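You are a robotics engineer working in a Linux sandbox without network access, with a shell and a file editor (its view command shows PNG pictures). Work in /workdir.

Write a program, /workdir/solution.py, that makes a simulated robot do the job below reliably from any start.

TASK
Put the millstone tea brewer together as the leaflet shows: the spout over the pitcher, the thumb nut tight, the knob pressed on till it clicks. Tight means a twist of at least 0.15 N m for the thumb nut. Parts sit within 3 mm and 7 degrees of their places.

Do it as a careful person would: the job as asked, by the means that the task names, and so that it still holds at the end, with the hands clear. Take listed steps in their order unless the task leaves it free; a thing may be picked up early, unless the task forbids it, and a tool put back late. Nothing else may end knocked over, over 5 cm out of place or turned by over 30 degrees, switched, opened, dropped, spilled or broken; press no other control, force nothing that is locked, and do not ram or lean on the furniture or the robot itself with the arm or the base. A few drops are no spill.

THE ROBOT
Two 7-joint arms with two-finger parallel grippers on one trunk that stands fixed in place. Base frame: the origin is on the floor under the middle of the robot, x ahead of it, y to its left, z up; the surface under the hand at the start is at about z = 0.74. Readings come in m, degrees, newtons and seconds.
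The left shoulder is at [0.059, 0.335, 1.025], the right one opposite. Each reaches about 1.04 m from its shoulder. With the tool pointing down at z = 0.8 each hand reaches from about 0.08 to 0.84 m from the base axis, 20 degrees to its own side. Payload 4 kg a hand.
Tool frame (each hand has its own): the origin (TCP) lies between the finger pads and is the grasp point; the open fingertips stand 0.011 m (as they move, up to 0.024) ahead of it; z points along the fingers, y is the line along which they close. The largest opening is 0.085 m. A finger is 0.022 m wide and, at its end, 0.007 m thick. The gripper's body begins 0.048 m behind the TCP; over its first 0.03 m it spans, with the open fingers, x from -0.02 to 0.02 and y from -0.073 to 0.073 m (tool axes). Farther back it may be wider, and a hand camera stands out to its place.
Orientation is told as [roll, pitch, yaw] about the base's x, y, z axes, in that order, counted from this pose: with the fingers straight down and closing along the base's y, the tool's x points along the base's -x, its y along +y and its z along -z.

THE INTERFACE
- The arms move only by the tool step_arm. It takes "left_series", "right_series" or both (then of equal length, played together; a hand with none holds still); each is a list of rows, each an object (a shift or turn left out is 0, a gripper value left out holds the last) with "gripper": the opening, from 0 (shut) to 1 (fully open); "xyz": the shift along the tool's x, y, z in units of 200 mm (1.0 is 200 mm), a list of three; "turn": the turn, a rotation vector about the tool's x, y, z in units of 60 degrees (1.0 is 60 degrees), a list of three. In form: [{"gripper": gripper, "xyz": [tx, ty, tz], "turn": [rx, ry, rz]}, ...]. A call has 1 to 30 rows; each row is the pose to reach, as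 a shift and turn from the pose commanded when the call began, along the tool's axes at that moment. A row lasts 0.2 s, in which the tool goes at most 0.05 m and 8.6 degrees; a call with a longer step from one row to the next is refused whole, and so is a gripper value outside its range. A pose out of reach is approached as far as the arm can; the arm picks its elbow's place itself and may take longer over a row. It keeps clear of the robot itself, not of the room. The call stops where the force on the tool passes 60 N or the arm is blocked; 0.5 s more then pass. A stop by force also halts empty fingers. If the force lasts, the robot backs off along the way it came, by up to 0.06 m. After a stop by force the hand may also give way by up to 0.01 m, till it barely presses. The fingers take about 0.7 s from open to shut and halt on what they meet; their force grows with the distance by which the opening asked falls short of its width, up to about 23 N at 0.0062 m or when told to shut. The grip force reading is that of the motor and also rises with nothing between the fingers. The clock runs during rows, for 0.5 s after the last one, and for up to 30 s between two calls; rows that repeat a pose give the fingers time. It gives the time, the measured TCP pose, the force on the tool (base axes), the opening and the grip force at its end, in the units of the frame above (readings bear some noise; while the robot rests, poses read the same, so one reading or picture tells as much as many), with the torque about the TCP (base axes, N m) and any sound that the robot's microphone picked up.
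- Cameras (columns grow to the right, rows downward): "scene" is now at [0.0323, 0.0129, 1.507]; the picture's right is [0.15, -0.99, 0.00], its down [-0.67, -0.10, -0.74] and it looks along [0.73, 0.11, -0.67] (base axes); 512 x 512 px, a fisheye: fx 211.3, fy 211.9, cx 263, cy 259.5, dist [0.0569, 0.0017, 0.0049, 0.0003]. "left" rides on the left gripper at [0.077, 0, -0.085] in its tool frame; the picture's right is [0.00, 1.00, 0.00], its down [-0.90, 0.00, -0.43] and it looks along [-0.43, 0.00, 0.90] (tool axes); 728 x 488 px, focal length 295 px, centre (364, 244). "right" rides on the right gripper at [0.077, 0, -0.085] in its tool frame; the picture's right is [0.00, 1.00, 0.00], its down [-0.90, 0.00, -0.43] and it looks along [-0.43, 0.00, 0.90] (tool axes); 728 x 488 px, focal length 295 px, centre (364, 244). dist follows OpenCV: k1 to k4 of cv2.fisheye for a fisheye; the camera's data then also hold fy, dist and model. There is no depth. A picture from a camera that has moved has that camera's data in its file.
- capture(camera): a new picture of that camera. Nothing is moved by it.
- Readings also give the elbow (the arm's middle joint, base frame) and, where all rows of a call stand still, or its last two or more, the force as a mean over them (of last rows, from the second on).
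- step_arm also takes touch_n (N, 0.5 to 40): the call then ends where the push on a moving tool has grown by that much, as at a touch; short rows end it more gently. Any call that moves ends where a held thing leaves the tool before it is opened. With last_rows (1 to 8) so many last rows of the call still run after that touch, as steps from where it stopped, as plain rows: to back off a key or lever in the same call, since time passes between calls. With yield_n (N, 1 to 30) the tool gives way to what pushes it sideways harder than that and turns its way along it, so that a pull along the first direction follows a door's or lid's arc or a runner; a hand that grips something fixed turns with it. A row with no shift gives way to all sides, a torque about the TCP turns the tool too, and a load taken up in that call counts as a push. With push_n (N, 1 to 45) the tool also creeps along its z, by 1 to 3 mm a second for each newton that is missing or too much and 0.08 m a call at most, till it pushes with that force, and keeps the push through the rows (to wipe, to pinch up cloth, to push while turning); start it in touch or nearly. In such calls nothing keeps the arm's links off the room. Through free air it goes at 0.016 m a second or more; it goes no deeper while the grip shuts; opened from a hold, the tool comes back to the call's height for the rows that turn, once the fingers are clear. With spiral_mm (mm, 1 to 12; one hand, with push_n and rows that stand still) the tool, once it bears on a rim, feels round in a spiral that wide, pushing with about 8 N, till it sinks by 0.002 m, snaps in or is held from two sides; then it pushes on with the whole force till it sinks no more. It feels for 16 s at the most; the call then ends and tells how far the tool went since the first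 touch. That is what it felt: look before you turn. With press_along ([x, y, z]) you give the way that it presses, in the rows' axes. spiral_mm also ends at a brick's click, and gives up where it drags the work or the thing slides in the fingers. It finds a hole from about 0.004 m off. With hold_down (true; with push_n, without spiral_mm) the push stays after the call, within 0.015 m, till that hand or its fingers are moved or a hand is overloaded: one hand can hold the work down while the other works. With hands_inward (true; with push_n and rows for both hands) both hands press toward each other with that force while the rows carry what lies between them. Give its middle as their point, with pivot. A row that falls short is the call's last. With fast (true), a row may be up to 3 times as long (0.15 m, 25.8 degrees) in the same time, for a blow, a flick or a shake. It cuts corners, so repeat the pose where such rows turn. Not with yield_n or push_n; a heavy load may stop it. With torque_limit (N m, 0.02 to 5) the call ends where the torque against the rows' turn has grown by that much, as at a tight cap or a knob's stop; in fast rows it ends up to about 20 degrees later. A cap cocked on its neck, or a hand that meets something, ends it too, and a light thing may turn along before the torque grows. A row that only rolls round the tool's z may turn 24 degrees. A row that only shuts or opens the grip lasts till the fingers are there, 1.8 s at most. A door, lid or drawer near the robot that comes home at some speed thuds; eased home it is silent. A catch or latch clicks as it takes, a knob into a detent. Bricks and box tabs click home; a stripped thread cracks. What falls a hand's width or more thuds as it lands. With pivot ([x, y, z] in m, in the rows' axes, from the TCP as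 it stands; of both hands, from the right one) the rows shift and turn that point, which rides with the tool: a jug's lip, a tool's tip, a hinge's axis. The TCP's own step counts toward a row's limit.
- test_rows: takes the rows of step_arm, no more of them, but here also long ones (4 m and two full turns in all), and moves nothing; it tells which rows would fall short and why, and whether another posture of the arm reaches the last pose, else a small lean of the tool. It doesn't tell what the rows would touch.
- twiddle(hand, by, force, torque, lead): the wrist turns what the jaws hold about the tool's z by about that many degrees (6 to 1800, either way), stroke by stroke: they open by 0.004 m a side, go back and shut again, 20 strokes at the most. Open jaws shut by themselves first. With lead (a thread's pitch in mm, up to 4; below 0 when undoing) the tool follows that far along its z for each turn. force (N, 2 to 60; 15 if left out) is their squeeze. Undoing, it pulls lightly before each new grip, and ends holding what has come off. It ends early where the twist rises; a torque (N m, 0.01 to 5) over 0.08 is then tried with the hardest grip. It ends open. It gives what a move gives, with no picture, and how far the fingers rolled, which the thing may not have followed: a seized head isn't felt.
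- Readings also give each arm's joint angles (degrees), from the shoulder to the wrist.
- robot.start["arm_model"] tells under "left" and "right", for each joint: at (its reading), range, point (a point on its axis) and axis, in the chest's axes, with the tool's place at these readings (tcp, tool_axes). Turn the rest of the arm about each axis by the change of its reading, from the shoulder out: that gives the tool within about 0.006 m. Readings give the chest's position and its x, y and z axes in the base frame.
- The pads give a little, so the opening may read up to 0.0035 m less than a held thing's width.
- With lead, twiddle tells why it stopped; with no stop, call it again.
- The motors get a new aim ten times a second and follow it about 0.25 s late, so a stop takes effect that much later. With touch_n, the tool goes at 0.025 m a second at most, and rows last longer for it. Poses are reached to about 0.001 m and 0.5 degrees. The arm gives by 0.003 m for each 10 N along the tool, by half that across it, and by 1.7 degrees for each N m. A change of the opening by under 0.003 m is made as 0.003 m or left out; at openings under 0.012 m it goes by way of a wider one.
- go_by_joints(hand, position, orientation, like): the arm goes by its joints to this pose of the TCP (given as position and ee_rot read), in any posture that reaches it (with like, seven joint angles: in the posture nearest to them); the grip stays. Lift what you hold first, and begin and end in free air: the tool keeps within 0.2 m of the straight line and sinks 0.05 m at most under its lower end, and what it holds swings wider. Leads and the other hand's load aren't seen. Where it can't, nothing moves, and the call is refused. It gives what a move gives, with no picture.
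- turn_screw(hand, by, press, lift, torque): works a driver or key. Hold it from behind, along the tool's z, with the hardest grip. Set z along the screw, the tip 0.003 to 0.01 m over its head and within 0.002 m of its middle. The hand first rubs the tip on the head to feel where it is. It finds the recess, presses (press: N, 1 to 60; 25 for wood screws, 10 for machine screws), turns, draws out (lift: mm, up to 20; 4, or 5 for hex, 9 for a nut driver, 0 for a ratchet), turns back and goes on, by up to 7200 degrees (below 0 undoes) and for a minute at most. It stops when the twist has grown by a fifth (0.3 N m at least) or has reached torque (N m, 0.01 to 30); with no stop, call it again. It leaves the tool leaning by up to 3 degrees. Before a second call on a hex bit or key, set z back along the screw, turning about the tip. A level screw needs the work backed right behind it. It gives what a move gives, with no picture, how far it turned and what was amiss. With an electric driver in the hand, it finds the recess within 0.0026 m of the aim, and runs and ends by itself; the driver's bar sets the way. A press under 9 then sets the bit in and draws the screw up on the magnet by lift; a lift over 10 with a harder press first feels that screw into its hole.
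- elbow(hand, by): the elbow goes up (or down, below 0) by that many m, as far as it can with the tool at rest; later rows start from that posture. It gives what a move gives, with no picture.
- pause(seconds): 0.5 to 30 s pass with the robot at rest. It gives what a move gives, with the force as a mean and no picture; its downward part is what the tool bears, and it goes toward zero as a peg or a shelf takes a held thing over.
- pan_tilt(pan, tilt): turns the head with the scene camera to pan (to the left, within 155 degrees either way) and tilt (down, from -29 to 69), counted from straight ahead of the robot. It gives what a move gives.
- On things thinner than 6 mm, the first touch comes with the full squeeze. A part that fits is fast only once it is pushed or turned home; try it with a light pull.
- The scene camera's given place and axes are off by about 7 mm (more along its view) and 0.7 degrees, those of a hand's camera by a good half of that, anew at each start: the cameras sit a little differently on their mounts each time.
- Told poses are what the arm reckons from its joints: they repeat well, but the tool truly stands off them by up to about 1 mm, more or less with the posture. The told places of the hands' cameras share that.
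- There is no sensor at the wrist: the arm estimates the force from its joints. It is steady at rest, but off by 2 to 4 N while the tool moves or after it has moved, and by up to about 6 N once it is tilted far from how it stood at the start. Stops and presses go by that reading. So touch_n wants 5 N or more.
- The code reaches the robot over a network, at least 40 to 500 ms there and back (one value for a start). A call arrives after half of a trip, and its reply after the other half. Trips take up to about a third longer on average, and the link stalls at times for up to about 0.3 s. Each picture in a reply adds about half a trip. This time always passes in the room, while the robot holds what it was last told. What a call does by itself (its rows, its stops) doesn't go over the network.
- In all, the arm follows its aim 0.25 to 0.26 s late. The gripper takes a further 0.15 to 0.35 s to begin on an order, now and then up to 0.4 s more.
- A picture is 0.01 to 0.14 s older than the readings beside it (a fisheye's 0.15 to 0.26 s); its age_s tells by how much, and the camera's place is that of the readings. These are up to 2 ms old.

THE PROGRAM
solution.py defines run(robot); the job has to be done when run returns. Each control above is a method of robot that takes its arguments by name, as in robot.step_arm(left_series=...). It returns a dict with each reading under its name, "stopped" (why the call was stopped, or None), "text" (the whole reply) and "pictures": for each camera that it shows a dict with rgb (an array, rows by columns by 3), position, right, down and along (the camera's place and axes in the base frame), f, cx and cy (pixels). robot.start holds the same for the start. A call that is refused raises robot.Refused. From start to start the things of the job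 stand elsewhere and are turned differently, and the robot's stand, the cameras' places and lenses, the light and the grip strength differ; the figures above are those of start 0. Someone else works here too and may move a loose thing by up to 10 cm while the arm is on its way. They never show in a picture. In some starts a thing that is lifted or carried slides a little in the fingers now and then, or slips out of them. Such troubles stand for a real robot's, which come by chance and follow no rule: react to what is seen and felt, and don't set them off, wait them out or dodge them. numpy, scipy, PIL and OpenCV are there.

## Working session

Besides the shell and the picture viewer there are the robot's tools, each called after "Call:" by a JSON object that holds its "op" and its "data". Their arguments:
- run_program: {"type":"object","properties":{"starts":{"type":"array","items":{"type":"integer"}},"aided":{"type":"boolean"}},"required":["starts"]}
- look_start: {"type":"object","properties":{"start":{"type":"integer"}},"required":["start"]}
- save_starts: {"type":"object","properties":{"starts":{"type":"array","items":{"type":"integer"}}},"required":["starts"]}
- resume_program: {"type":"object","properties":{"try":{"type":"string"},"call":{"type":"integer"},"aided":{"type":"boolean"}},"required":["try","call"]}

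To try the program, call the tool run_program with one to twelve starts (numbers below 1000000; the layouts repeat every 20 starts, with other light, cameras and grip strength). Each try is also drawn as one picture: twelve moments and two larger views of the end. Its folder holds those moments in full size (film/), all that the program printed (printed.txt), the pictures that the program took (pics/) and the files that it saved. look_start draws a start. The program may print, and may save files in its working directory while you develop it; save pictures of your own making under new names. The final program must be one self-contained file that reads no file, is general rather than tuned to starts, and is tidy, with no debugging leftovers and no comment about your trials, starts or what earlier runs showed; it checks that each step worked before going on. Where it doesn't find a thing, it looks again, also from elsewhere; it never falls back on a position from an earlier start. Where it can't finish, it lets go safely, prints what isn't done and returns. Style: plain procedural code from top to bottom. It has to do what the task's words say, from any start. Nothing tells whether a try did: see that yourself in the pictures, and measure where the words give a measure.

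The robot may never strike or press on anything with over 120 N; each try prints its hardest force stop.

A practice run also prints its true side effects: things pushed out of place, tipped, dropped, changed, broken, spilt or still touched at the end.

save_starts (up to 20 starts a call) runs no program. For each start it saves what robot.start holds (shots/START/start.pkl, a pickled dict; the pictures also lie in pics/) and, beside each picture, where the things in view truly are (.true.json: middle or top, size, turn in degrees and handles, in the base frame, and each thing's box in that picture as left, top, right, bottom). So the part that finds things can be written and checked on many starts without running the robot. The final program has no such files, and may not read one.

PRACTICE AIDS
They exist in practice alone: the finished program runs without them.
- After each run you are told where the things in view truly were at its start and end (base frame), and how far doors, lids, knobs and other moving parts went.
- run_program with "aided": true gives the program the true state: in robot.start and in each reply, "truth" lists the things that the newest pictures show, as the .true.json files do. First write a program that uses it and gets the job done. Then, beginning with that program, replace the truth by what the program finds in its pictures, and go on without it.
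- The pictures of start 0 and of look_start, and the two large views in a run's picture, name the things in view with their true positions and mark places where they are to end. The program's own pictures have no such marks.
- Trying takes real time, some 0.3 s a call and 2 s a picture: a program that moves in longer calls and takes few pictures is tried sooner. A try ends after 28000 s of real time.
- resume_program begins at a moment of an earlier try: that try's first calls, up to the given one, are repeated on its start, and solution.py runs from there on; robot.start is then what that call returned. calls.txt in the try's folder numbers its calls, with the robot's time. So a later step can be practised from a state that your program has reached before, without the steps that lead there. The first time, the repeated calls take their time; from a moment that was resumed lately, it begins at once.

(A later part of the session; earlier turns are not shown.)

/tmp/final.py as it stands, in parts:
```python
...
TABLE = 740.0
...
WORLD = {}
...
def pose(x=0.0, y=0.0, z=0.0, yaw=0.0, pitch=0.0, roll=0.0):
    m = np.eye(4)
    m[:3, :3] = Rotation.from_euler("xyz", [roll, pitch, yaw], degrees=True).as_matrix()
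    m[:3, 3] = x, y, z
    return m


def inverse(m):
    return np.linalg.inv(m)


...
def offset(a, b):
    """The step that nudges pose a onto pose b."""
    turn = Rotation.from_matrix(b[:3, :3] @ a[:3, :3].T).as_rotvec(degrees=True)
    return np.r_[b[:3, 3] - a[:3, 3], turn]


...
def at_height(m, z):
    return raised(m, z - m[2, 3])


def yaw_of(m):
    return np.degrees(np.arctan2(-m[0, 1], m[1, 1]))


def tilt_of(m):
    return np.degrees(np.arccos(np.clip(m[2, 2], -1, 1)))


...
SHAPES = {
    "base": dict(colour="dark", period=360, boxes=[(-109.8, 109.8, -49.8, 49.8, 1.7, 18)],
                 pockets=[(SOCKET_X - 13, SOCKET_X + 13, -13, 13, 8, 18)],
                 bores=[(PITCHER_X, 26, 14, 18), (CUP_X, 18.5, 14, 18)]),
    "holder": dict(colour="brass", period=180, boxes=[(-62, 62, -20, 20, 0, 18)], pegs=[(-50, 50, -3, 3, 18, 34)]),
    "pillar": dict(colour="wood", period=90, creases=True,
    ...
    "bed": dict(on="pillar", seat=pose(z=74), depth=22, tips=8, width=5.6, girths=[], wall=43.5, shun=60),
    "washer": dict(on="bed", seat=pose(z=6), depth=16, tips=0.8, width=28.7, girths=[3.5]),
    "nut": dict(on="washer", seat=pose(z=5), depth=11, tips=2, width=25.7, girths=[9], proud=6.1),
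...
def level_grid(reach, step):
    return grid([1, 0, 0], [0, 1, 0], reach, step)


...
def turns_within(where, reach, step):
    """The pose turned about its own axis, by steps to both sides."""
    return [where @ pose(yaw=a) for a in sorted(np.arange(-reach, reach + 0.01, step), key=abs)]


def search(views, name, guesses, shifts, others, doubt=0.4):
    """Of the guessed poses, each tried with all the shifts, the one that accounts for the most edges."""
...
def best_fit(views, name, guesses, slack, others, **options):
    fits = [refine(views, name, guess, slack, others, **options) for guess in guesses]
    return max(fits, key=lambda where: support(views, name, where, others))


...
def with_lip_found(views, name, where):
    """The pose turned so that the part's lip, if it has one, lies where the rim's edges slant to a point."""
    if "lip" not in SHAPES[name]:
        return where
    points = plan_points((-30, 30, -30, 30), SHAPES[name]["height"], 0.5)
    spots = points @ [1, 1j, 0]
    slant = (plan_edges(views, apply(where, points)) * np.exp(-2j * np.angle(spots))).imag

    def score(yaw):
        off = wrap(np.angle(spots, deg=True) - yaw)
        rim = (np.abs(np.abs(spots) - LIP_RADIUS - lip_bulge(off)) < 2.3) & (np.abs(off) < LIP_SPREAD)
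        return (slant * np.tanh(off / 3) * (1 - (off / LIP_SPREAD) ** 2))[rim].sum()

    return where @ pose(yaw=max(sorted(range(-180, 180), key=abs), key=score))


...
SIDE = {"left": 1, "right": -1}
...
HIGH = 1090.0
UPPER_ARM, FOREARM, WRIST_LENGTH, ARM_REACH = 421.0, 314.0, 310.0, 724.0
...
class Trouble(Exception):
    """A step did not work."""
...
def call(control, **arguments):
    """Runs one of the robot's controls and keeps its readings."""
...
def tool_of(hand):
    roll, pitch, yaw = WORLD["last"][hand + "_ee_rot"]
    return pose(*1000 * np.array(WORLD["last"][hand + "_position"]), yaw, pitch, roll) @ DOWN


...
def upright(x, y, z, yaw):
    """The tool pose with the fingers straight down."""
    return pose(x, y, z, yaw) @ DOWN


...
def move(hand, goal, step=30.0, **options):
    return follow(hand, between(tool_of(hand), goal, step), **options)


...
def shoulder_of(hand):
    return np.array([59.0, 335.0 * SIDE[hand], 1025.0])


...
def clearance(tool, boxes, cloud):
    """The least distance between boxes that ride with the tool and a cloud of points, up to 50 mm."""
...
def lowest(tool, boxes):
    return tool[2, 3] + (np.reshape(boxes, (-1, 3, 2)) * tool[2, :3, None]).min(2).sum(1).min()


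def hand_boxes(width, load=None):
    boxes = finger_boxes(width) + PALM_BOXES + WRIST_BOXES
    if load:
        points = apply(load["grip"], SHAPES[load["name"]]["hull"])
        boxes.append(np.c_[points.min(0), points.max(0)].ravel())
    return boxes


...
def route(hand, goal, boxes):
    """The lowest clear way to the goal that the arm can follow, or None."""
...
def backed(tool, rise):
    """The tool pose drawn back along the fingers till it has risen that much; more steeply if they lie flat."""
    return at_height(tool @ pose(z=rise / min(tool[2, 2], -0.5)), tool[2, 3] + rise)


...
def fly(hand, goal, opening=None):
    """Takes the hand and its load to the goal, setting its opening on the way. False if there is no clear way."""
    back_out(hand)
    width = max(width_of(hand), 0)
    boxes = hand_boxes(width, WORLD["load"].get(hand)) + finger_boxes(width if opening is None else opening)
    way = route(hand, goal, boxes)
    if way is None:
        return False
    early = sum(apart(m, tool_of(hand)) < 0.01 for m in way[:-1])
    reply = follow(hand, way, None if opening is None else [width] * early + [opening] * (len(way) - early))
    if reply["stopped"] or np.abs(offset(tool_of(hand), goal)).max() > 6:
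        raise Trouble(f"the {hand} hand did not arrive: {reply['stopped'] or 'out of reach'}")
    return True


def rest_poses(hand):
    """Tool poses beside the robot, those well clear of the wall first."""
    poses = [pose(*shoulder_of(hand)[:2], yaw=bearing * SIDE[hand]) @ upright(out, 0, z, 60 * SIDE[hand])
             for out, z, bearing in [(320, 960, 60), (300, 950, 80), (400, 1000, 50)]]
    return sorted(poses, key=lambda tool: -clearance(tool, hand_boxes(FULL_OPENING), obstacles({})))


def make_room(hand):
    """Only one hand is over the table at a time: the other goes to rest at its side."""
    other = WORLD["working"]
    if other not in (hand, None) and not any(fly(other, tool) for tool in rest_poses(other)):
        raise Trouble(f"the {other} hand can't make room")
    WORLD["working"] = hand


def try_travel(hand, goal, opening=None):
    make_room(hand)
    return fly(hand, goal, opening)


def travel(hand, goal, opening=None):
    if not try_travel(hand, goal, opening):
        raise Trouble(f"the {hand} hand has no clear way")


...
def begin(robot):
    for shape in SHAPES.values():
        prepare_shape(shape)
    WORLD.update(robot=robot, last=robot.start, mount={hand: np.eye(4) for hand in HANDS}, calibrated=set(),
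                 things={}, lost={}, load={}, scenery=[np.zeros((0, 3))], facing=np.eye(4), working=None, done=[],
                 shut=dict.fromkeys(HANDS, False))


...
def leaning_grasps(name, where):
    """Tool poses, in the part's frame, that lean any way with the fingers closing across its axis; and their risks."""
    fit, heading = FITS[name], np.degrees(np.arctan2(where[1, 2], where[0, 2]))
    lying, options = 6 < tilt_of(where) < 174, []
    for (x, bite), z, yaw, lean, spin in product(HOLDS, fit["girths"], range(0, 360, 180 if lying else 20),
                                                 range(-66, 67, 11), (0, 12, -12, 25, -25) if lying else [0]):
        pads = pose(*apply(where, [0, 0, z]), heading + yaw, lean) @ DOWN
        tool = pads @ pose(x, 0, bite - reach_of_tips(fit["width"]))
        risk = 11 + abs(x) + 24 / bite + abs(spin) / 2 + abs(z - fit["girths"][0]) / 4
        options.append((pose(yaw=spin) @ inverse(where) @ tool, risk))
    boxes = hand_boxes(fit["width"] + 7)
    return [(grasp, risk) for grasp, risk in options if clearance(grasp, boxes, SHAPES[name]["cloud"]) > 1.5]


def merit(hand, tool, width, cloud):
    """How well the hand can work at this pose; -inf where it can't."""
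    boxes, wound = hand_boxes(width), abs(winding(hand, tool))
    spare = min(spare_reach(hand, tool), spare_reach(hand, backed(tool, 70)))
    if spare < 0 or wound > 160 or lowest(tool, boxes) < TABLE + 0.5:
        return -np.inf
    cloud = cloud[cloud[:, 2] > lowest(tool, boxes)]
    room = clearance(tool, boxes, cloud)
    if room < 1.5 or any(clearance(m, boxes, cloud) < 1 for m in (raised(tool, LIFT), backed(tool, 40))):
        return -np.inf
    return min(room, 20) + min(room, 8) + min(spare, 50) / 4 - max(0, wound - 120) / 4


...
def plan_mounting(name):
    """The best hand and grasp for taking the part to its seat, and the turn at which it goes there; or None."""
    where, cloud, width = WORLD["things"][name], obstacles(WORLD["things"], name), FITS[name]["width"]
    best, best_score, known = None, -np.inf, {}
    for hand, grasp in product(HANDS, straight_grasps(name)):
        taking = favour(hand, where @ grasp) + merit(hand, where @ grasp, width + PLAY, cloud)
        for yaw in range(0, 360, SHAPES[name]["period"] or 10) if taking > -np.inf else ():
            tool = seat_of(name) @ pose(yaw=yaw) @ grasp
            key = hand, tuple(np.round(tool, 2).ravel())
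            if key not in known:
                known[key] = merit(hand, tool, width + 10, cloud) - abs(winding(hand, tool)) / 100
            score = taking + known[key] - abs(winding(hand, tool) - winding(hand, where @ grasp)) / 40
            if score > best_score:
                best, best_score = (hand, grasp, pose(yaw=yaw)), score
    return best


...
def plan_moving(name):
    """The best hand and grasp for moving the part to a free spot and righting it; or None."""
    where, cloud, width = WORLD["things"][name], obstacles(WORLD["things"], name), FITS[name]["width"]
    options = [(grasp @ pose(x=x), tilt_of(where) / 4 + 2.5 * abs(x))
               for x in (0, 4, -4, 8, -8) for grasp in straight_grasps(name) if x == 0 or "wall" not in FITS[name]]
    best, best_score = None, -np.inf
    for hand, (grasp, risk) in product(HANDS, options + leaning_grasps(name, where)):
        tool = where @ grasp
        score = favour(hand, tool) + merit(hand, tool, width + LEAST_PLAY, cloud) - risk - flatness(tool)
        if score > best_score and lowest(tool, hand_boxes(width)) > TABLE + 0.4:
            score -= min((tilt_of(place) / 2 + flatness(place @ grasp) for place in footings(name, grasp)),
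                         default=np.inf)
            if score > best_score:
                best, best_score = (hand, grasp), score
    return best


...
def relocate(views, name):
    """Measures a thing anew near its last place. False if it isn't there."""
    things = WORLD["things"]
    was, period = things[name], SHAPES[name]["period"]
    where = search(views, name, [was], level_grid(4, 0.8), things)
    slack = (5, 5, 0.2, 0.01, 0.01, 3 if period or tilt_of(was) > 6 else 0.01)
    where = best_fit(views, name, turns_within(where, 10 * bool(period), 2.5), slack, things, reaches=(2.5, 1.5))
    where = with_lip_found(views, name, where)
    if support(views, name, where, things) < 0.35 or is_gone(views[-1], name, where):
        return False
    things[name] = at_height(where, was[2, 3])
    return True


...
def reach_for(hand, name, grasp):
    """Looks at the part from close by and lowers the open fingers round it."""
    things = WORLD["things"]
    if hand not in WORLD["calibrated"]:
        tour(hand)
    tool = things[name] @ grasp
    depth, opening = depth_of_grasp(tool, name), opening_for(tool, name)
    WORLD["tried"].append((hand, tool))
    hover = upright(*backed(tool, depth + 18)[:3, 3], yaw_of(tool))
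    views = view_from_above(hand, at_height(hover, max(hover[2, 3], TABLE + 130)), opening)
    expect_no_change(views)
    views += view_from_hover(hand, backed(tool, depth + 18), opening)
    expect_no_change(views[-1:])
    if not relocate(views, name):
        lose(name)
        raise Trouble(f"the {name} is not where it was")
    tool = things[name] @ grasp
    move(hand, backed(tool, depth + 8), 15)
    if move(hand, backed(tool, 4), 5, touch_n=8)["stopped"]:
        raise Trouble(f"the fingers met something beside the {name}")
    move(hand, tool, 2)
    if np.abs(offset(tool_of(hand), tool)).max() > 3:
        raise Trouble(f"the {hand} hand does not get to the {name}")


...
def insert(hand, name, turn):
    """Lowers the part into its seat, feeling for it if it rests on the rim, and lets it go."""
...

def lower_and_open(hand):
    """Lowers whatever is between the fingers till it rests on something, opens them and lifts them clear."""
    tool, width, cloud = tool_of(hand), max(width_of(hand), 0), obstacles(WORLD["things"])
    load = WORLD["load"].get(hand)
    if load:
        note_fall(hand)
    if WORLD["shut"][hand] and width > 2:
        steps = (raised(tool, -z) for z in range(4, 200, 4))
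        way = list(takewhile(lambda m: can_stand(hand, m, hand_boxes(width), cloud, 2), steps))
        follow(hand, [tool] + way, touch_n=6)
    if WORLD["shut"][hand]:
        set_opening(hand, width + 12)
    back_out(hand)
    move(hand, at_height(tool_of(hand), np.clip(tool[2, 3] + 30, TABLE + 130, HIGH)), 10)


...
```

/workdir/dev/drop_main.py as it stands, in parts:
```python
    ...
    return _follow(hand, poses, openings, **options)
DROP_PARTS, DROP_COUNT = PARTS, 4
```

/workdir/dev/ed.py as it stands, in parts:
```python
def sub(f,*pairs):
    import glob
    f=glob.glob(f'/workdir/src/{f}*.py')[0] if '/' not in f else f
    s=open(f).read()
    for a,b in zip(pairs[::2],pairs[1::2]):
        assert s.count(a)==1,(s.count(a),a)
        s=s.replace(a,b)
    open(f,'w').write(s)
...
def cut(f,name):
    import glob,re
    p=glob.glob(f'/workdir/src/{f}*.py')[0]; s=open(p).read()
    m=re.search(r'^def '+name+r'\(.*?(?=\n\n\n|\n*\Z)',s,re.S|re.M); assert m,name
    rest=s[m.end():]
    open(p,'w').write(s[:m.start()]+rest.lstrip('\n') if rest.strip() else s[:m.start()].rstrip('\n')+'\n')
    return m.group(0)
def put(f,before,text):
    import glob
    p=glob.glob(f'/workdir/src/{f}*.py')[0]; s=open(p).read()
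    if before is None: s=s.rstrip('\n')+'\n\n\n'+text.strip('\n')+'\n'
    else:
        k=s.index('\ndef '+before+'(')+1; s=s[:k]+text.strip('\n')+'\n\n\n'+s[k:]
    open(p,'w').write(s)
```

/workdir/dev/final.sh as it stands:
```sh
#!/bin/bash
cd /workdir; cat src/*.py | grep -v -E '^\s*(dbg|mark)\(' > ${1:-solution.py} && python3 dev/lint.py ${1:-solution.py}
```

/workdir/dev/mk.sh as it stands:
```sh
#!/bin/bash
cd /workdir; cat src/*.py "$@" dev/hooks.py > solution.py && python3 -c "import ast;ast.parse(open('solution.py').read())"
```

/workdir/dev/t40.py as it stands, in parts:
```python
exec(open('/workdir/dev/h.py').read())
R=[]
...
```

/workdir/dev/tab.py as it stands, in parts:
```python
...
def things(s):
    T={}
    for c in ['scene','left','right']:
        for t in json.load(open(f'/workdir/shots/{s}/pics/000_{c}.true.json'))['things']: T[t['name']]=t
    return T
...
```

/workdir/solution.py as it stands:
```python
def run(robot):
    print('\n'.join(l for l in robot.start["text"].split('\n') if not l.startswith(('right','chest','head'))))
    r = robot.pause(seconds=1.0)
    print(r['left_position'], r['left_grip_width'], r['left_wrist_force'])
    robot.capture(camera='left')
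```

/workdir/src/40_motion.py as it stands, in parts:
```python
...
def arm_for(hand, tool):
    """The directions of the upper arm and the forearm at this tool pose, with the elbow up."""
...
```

```bash
cd /workdir && cat > /tmp/e.py <<'E'
import sys,re; sys.path.insert(0,'/workdir/dev')
from ed import *
sub('10','tips=0.8, width=28.7','tips=-0.8, width=28.7')
sub('30','''    if "lip" not in SHAPES[name]:
''','''    if "lip" not in SHAPES[name] or tilt_of(where) > 10:
''')
sub('60','lowest(tool, boxes) < TABLE + 0.5','lowest(tool, boxes) < TABLE - 0.4',
'''        options.append((pose(yaw=spin) @ inverse(where) @ tool, risk))
    boxes = hand_boxes(fit["width"] + 7)
    return [(grasp, risk) for grasp, risk in options if clearance(grasp, boxes, SHAPES[name]["cloud"]) > 1.5]
''','''        options.append((pose(yaw=spin) @ inverse(where) @ tool, risk))
    shut, ajar = hand_boxes(fit["width"]), hand_boxes(fit["width"] + 7)
    return [(grasp, risk) for grasp, risk in options
            if lowest(where @ grasp, shut) > TABLE and clearance(grasp, ajar, SHAPES[name]["cloud"]) > 1.5]
''',
'''        if score > best_score and lowest(tool, hand_boxes(width)) > TABLE + 0.4:
''','''        if score > best_score:
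''',
'''    was, period = things[name], SHAPES[name]["period"]
    where = search(views, name, [was], level_grid(4, 0.8), things)
    slack = (5, 5, 0.2, 0.01, 0.01, 3 if period or tilt_of(was) > 6 else 0.01)
    where = best_fit(views, name, turns_within(where, 10 * bool(period), 2.5), slack, things, reaches=(2.5, 1.5))
    where = with_lip_found(views, name, where)
''','''    was, period, lying = things[name], SHAPES[name]["period"], tilt_of(things[name]) > 6
    where = search(views, name, [was], level_grid(4, 0.8), things)
    guesses = turns_within(where, 10 if period and not lying else 0, 2.5)
    slack = (5, 5, 0.2, 0.01, 0.01, 3 if period or lying else 0.01)
    where = with_lip_found(views, name, best_fit(views, name, guesses, slack, things, reaches=(2.5, 1.5)))
''',
'''    tool = things[name] @ grasp
    move(hand, backed(tool, depth + 8), 15)
''','''    if np.linalg.norm(offset(tool, things[name] @ grasp)[3:]) > 20:
        raise Trouble(f"the {name} is not turned as it was")
    tool = things[name] @ grasp
    move(hand, backed(tool, depth + 8), 15)
''',
'''    move(hand, tool, 2)
    if np.abs''','''    move(hand, tool, 2)
    if tool_of(hand)[2, 3] > tool[2, 3] + 0.5:
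        move(hand, tool, 2)
    if np.abs''')
put('40','rest_poses','''
def regain_posture(hand):
    """Brings an arm whose elbow has swung far down back into the posture in which it began, high over the table."""
    usual = shoulder_of(hand) + UPPER_ARM * arm_for(hand, tool_of(hand))[0]
    if 1000 * WORLD["last"][hand + "_elbow"][2] < usual[2] - 280:
        move(hand, at_height(tool_of(hand), HIGH))
        if tool_of(hand)[2, 3] > HIGH - 60:
            call("go_by_joints", hand=hand, position=[0.38, 0.25 * SIDE[hand], HIGH / 1000],
                 orientation=[0, 0, 40 * SIDE[hand]], like=WORLD["robot"].start[hand + "_joint angles"])
''')
sub('70','''    lower_and_open(hand)


def mount''','''    lower_and_open(hand)
    regain_posture(hand)


def mount''')
E
python3 /tmp/e.py; dev/final.sh /tmp/final.py; cat > dev/post_main.py <<'E'
def run(robot):
    begin(robot); WORLD['working']='left'
    _print(WORLD['last']['left_joint angles'], WORLD['last']['left_elbow'], WORLD['last']['left_position'])
    regain_posture('left')
    _print(WORLD['last']['left_joint angles'], WORLD['last']['left_elbow'], WORLD['last']['left_position'], WORLD['last']['stopped'])
E
dev/mk.sh dev/post_main.py
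```

```text
unused set()
1900 lines
```

Call:
{"op": "resume_program", "data": {"try": "024_start103", "call": 159}}

```text
start 103: the program ran to its end; ended at 309 s after 0 calls; force stops 0; side effects: none; picture: runs/029_start103/film.png
truly, at the start (base frame, m): brewer base middle [0.472, 0.12, 0.749], turned -91.0 degrees; brewer pillar middle [0.544, 0.282, 0.788], turned 49.0 degrees; brewer pitcher middle [0.466, 0.292, 0.764], turned -91.0 degrees; brewer cup middle [0.568, 0.044, 0.754], turned 90.0 degrees; spouted mill bed middle [0.296, 0.335, 0.75], turned -31.0 degrees; nylon washer middle [0.331, 0.204, 0.768], turned 89.0 degrees; millstone bowl middle [0.473, -0.063, 0.771], turned 162.0 degrees; crank handle middle [0.382, 0.039, 0.766], turned -169.0 degrees; infuser basket middle [0.312, 0.028, 0.758], turned -127.0 degrees; millstone lid middle [0.345, -0.145, 0.752], turned 30.0 degrees; thumb nut middle [0.411, 0.374, 0.746], turned -174.0 degrees; lid knob middle [0.396, -0.069, 0.75], turned -8.0 degrees; boxed caddy middle [0.535, -0.27, 0.76], turned -86.0 degrees; brewer leaflet middle [0.675, 0.155, 0.886], turned -90.0 degrees; oolong packet middle [0.435, -0.27, 0.757], turned -86.0 degrees; boxed cup pair middle [0.335, -0.27, 0.759], turned -90.0 degrees
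truly, at the end (base frame, m): brewer base middle [0.472, 0.12, 0.749], turned -91.0 degrees; brewer pillar middle [0.473, 0.183, 0.796], turned -1.0 degrees; brewer pitcher middle [0.45, 0.324, 0.765], turned -170.0 degrees; brewer cup middle [0.568, 0.044, 0.754], turned 90.0 degrees; spouted mill bed middle [0.296, 0.335, 0.75], turned -31.0 degrees; nylon washer middle [0.331, 0.204, 0.768], turned 89.0 degrees; millstone bowl middle [0.473, -0.063, 0.771], turned 162.0 degrees; infuser basket middle [0.312, 0.028, 0.758], turned -127.0 degrees; millstone lid middle [0.345, -0.145, 0.752], turned 30.0 degrees; thumb nut middle [0.411, 0.374, 0.746], turned -174.0 degrees; shipping carton back bottom flap middle [0.351, -0.615, 0.751], turned to 0.0 degrees (shut 90.0, open 0.0); shipping carton front bottom flap middle [0.351, -0.475, 0.742], turned to 0.0 degrees (shut 90.0, open 0.0); parts holder middle [0.33, 0.162, 0.757], turned -91.0 degrees; shipping carton back wall middle [0.435, -0.615, 0.751], turned to 178.0 degrees (shut 90.0, open 0.0); shipping carton left bottom flap middle [0.355, -0.445, 0.748], turned to 0.0 degrees (shut 90.0, open 0.0); brewer leaflet middle [0.675, 0.155, 0.886], turned -90.0 degrees
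truly, parts that move: shipping carton back bottom flap turns from 90 (shut) to 0 (open) degrees: 0 at the start, 0 to 0 on the way, 0 at the end; shipping carton front bottom flap turns from 90 (shut) to 0 (open) degrees: 0 at the start, 0 to 0 on the way, 0 at the end; shipping carton back wall turns from 90 (shut) to 0 (open) degrees: 178 at the start, 178 to 178 on the way, 178 at the end; shipping carton left bottom flap turns from 90 (shut) to 0 (open) degrees: 0 at the start, 0 to 0 on the way, 0 at the end
[-52.4, 97.3, -62.9, 51.2, -3.5, 116.0, 102.6] [0.3081, 0.6671, 0.977] [0.4651, 0.3958, 0.8696]
[-52.4, 97.3, -62.9, 51.2, -3.5, 116.0, 102.6] [0.3081, 0.6671, 0.977] [0.4651, 0.3958, 0.8696] None
real 0 cpu 0 done 0
```

```bash
cd /workdir && cat > /tmp/e.py <<'E'
import sys,re; sys.path.insert(0,'/workdir/dev')
from ed import *
cut('40','regain_posture')
put('40','fly','''
def regain_posture(hand):
    """If the elbow has swung far out, takes the arm high over the table and into the posture in which it began."""
    usual = shoulder_of(hand) + UPPER_ARM * arm_for(hand, tool_of(hand))[0]
    if np.linalg.norm(1000 * np.array(WORLD["last"][hand + "_elbow"]) - usual) < 200:
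        return False
    move(hand, at_height(tool_of(hand), HIGH))
    if tool_of(hand)[2, 3] > HIGH - 80:
        call("go_by_joints", hand=hand, position=[0.35, 0.25 * SIDE[hand], HIGH / 1000],
             orientation=[0, 0, 40 * SIDE[hand]], like=WORLD["robot"].start[hand + "_joint angles"])
    return True
''')
sub('40','''    way = route(hand, goal, boxes)
    if way is None:
''','''    way = route(hand, goal, boxes)
    if way is None and regain_posture(hand):
        way = route(hand, goal, boxes)
    if way is None:
''')
sub('70','''    regain_posture(hand)
''','')
E
python3 /tmp/e.py; dev/final.sh /tmp/final.py; dev/mk.sh dev/post_main.py
```

```text
unused set()
1903 lines
```

Call:
{"op": "resume_program", "data": {"try": "024_start103", "call": 159}}

```text
start 103: the program ran to its end; ended at 309 s after 0 calls; force stops 0; side effects: none; picture: runs/030_start103/film.png
truly, at the start (base frame, m): brewer base middle [0.472, 0.12, 0.749], turned -91.0 degrees; brewer pillar middle [0.544, 0.282, 0.788], turned 49.0 degrees; brewer pitcher middle [0.466, 0.292, 0.764], turned -91.0 degrees; brewer cup middle [0.568, 0.044, 0.754], turned 90.0 degrees; spouted mill bed middle [0.296, 0.335, 0.75], turned -31.0 degrees; nylon washer middle [0.331, 0.204, 0.768], turned 89.0 degrees; millstone bowl middle [0.473, -0.063, 0.771], turned 162.0 degrees; crank handle middle [0.382, 0.039, 0.766], turned -169.0 degrees; infuser basket middle [0.312, 0.028, 0.758], turned -127.0 degrees; millstone lid middle [0.345, -0.145, 0.752], turned 30.0 degrees; thumb nut middle [0.411, 0.374, 0.746], turned -174.0 degrees; lid knob middle [0.396, -0.069, 0.75], turned -8.0 degrees; boxed caddy middle [0.535, -0.27, 0.76], turned -86.0 degrees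; brewer leaflet middle [0.675, 0.155, 0.886], turned -90.0 degrees; oolong packet middle [0.435, -0.27, 0.757], turned -86.0 degrees; boxed cup pair middle [0.335, -0.27, 0.759], turned -90.0 degrees
truly, at the end (base frame, m): brewer base middle [0.472, 0.12, 0.749], turned -91.0 degrees; brewer pillar middle [0.473, 0.183, 0.796], turned -1.0 degrees; brewer pitcher middle [0.45, 0.324, 0.765], turned -170.0 degrees; brewer cup middle [0.568, 0.044, 0.754], turned 90.0 degrees; spouted mill bed middle [0.296, 0.335, 0.75], turned -31.0 degrees; nylon washer middle [0.331, 0.204, 0.768], turned 89.0 degrees; millstone bowl middle [0.473, -0.063, 0.771], turned 162.0 degrees; crank handle middle [0.382, 0.039, 0.766], turned -169.0 degrees; infuser basket middle [0.312, 0.028, 0.758], turned -127.0 degrees; millstone lid middle [0.345, -0.145, 0.752], turned 30.0 degrees; thumb nut middle [0.411, 0.374, 0.746], turned -174.0 degrees; lid knob middle [0.396, -0.069, 0.75], turned -8.0 degrees; shipping carton back bottom flap middle [0.351, -0.615, 0.751], turned to 0.0 degrees (shut 90.0, open 0.0); shipping carton front bottom flap middle [0.351, -0.475, 0.742], turned to 0.0 degrees (shut 90.0, open 0.0); parts holder middle [0.33, 0.162, 0.757], turned -91.0 degrees; shipping carton back wall middle [0.435, -0.615, 0.751], turned to 178.0 degrees (shut 90.0, open 0.0)
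truly, parts that move: shipping carton back bottom flap turns from 90 (shut) to 0 (open) degrees: 0 at the start, 0 to 0 on the way, 0 at the end; shipping carton front bottom flap turns from 90 (shut) to 0 (open) degrees: 0 at the start, 0 to 0 on the way, 0 at the end; shipping carton back wall turns from 90 (shut) to 0 (open) degrees: 178 at the start, 178 to 178 on the way, 178 at the end
[-52.4, 97.3, -62.9, 51.2, -3.5, 116.0, 102.6] [0.3081, 0.6671, 0.977] [0.4651, 0.3958, 0.8696]
[-52.4, 97.3, -62.9, 51.2, -3.5, 116.0, 102.6] [0.3081, 0.6671, 0.977] [0.4651, 0.3958, 0.8696] None
real 0 cpu 0 done 0
```

```bash
cd /workdir && cat > /tmp/e.py <<'E'
import sys,re; sys.path.insert(0,'/workdir/dev')
from ed import *
cut('40','regain_posture')
put('40','rest_poses','''
def regain_posture(hand):
    """Takes an arm that finds no way on high over the table, and there into the posture in which it began."""
    home = upright(330, 250 * SIDE[hand], HIGH, 40 * SIDE[hand])
    move(hand, at_height(tool_of(hand), HIGH))
    if tool_of(hand)[2, 3] > HIGH - 80:
        move(hand, pose(*offset(tool_of(hand), home)[:3]) @ tool_of(hand))
        call("go_by_joints", hand=hand, position=(home[:3, 3] / 1000).tolist(), orientation=[0, 0, yaw_of(home)],
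             like=WORLD["robot"].start[hand + "_joint angles"])
''')
sub('40','''    if way is None and regain_posture(hand):
        way = route(hand, goal, boxes)
''','',
'''    if not try_travel(hand, goal, opening):
''','''    if not try_travel(hand, goal, opening):
        regain_posture(hand)
''','''        raise Trouble(f"the {other} hand can't make room")
''','''        regain_posture(other)
        if not any(fly(other, tool) for tool in rest_poses(other)):
            raise Trouble(f"the {other} hand can't make room")
''')
E
python3 /tmp/e.py; dev/final.sh /tmp/final.py; dev/mk.sh dev/post_main.py
```

```text
unused set()
1902 lines
```

Call:
{"op": "resume_program", "data": {"try": "024_start103", "call": 159}}

```text
start 103: the program ran to its end; ended at 317 s after 3 calls; force stops 0; side effects: none; picture: runs/031_start103/film.png
truly, at the start (base frame, m): brewer base middle [0.472, 0.12, 0.749], turned -91.0 degrees; brewer pillar middle [0.544, 0.282, 0.788], turned 49.0 degrees; brewer pitcher middle [0.466, 0.292, 0.764], turned -91.0 degrees; brewer cup middle [0.568, 0.044, 0.754], turned 90.0 degrees; spouted mill bed middle [0.296, 0.335, 0.75], turned -31.0 degrees; nylon washer middle [0.331, 0.204, 0.768], turned 89.0 degrees; millstone bowl middle [0.473, -0.063, 0.771], turned 162.0 degrees; crank handle middle [0.382, 0.039, 0.766], turned -169.0 degrees; infuser basket middle [0.312, 0.028, 0.758], turned -127.0 degrees; millstone lid middle [0.345, -0.145, 0.752], turned 30.0 degrees; thumb nut middle [0.411, 0.374, 0.746], turned -174.0 degrees; lid knob middle [0.396, -0.069, 0.75], turned -8.0 degrees; boxed caddy middle [0.535, -0.27, 0.76], turned -86.0 degrees; brewer leaflet middle [0.675, 0.155, 0.886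], turned -90.0 degrees; oolong packet middle [0.435, -0.27, 0.757], turned -86.0 degrees; boxed cup pair middle [0.335, -0.27, 0.759], turned -90.0 degrees
truly, at the end (base frame, m): brewer base middle [0.472, 0.12, 0.749], turned -91.0 degrees; brewer pillar middle [0.473, 0.183, 0.796], turned -1.0 degrees; brewer pitcher middle [0.45, 0.324, 0.765], turned -170.0 degrees; brewer cup middle [0.568, 0.044, 0.754], turned 90.0 degrees; spouted mill bed middle [0.296, 0.335, 0.75], turned -31.0 degrees; nylon washer middle [0.331, 0.204, 0.768], turned 89.0 degrees; millstone bowl middle [0.473, -0.063, 0.771], turned 162.0 degrees; crank handle middle [0.382, 0.039, 0.766], turned -169.0 degrees; infuser basket middle [0.312, 0.028, 0.758], turned -127.0 degrees; millstone lid middle [0.345, -0.145, 0.752], turned 30.0 degrees; thumb nut middle [0.411, 0.374, 0.746], turned -174.0 degrees; lid knob middle [0.396, -0.069, 0.75], turned -8.0 degrees; shipping carton back bottom flap middle [0.351, -0.615, 0.751], turned to 0.0 degrees (shut 90.0, open 0.0); shipping carton front bottom flap middle [0.351, -0.475, 0.742], turned to 0.0 degrees (shut 90.0, open 0.0); shipping carton back wall middle [0.435, -0.615, 0.751], turned to 178.0 degrees (shut 90.0, open 0.0); shipping carton left bottom flap middle [0.355, -0.445, 0.748], turned to 0.0 degrees (shut 90.0, open 0.0)
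truly, parts that move: shipping carton back bottom flap turns from 90 (shut) to 0 (open) degrees: 0 at the start, 0 to 0 on the way, 0 at the end; shipping carton front bottom flap turns from 90 (shut) to 0 (open) degrees: 0 at the start, 0 to 0 on the way, 0 at the end; shipping carton back wall turns from 90 (shut) to 0 (open) degrees: 178 at the start, 178 to 178 on the way, 178 at the end; shipping carton left bottom flap turns from 90 (shut) to 0 (open) degrees: 0 at the start, 0 to 0 on the way, 0 at the end
[-52.4, 97.3, -62.9, 51.2, -3.5, 116.0, 102.6] [0.3081, 0.6671, 0.977] [0.4651, 0.3958, 0.8696]
[-61.5, 26.9, -109.8, 101.1, 25.2, 88.6, 89.0] [0.136, 0.4989, 1.4031] [0.3294, 0.2497, 1.0896] None
real 4 cpu 0 done 0
```

```bash
cd /workdir && sed -i 's/DROP_PARTS, DROP_COUNT = PARTS, 4/DROP_PARTS, DROP_COUNT = PARTS, 3/' dev/drop_main.py && dev/mk.sh dev/drop_main.py; cp -r src /tmp/src_032; cat dev/sum2.sh
```

```text
#!/bin/bash
# drops and troubles of a batch
for d in $(ls -d /workdir/runs/$1_* | sort -V); do echo -n "== ${d##*_} "; grep -h "again\|LIES\|Stopped\|Error" $d/dbg.txt | sed -e 's/; trying again//; s/^#[0-9]* v[0-9]* LIES T://; s/the //g; s/ from where it is//; s/ from fingers//; s/ y-\?[0-9]* t/ t/' | uniq -c | sed 's/^ *1 //; s/^ *//' | cut -c1-${2:-70} | tr '\n' ';'; echo; done
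```

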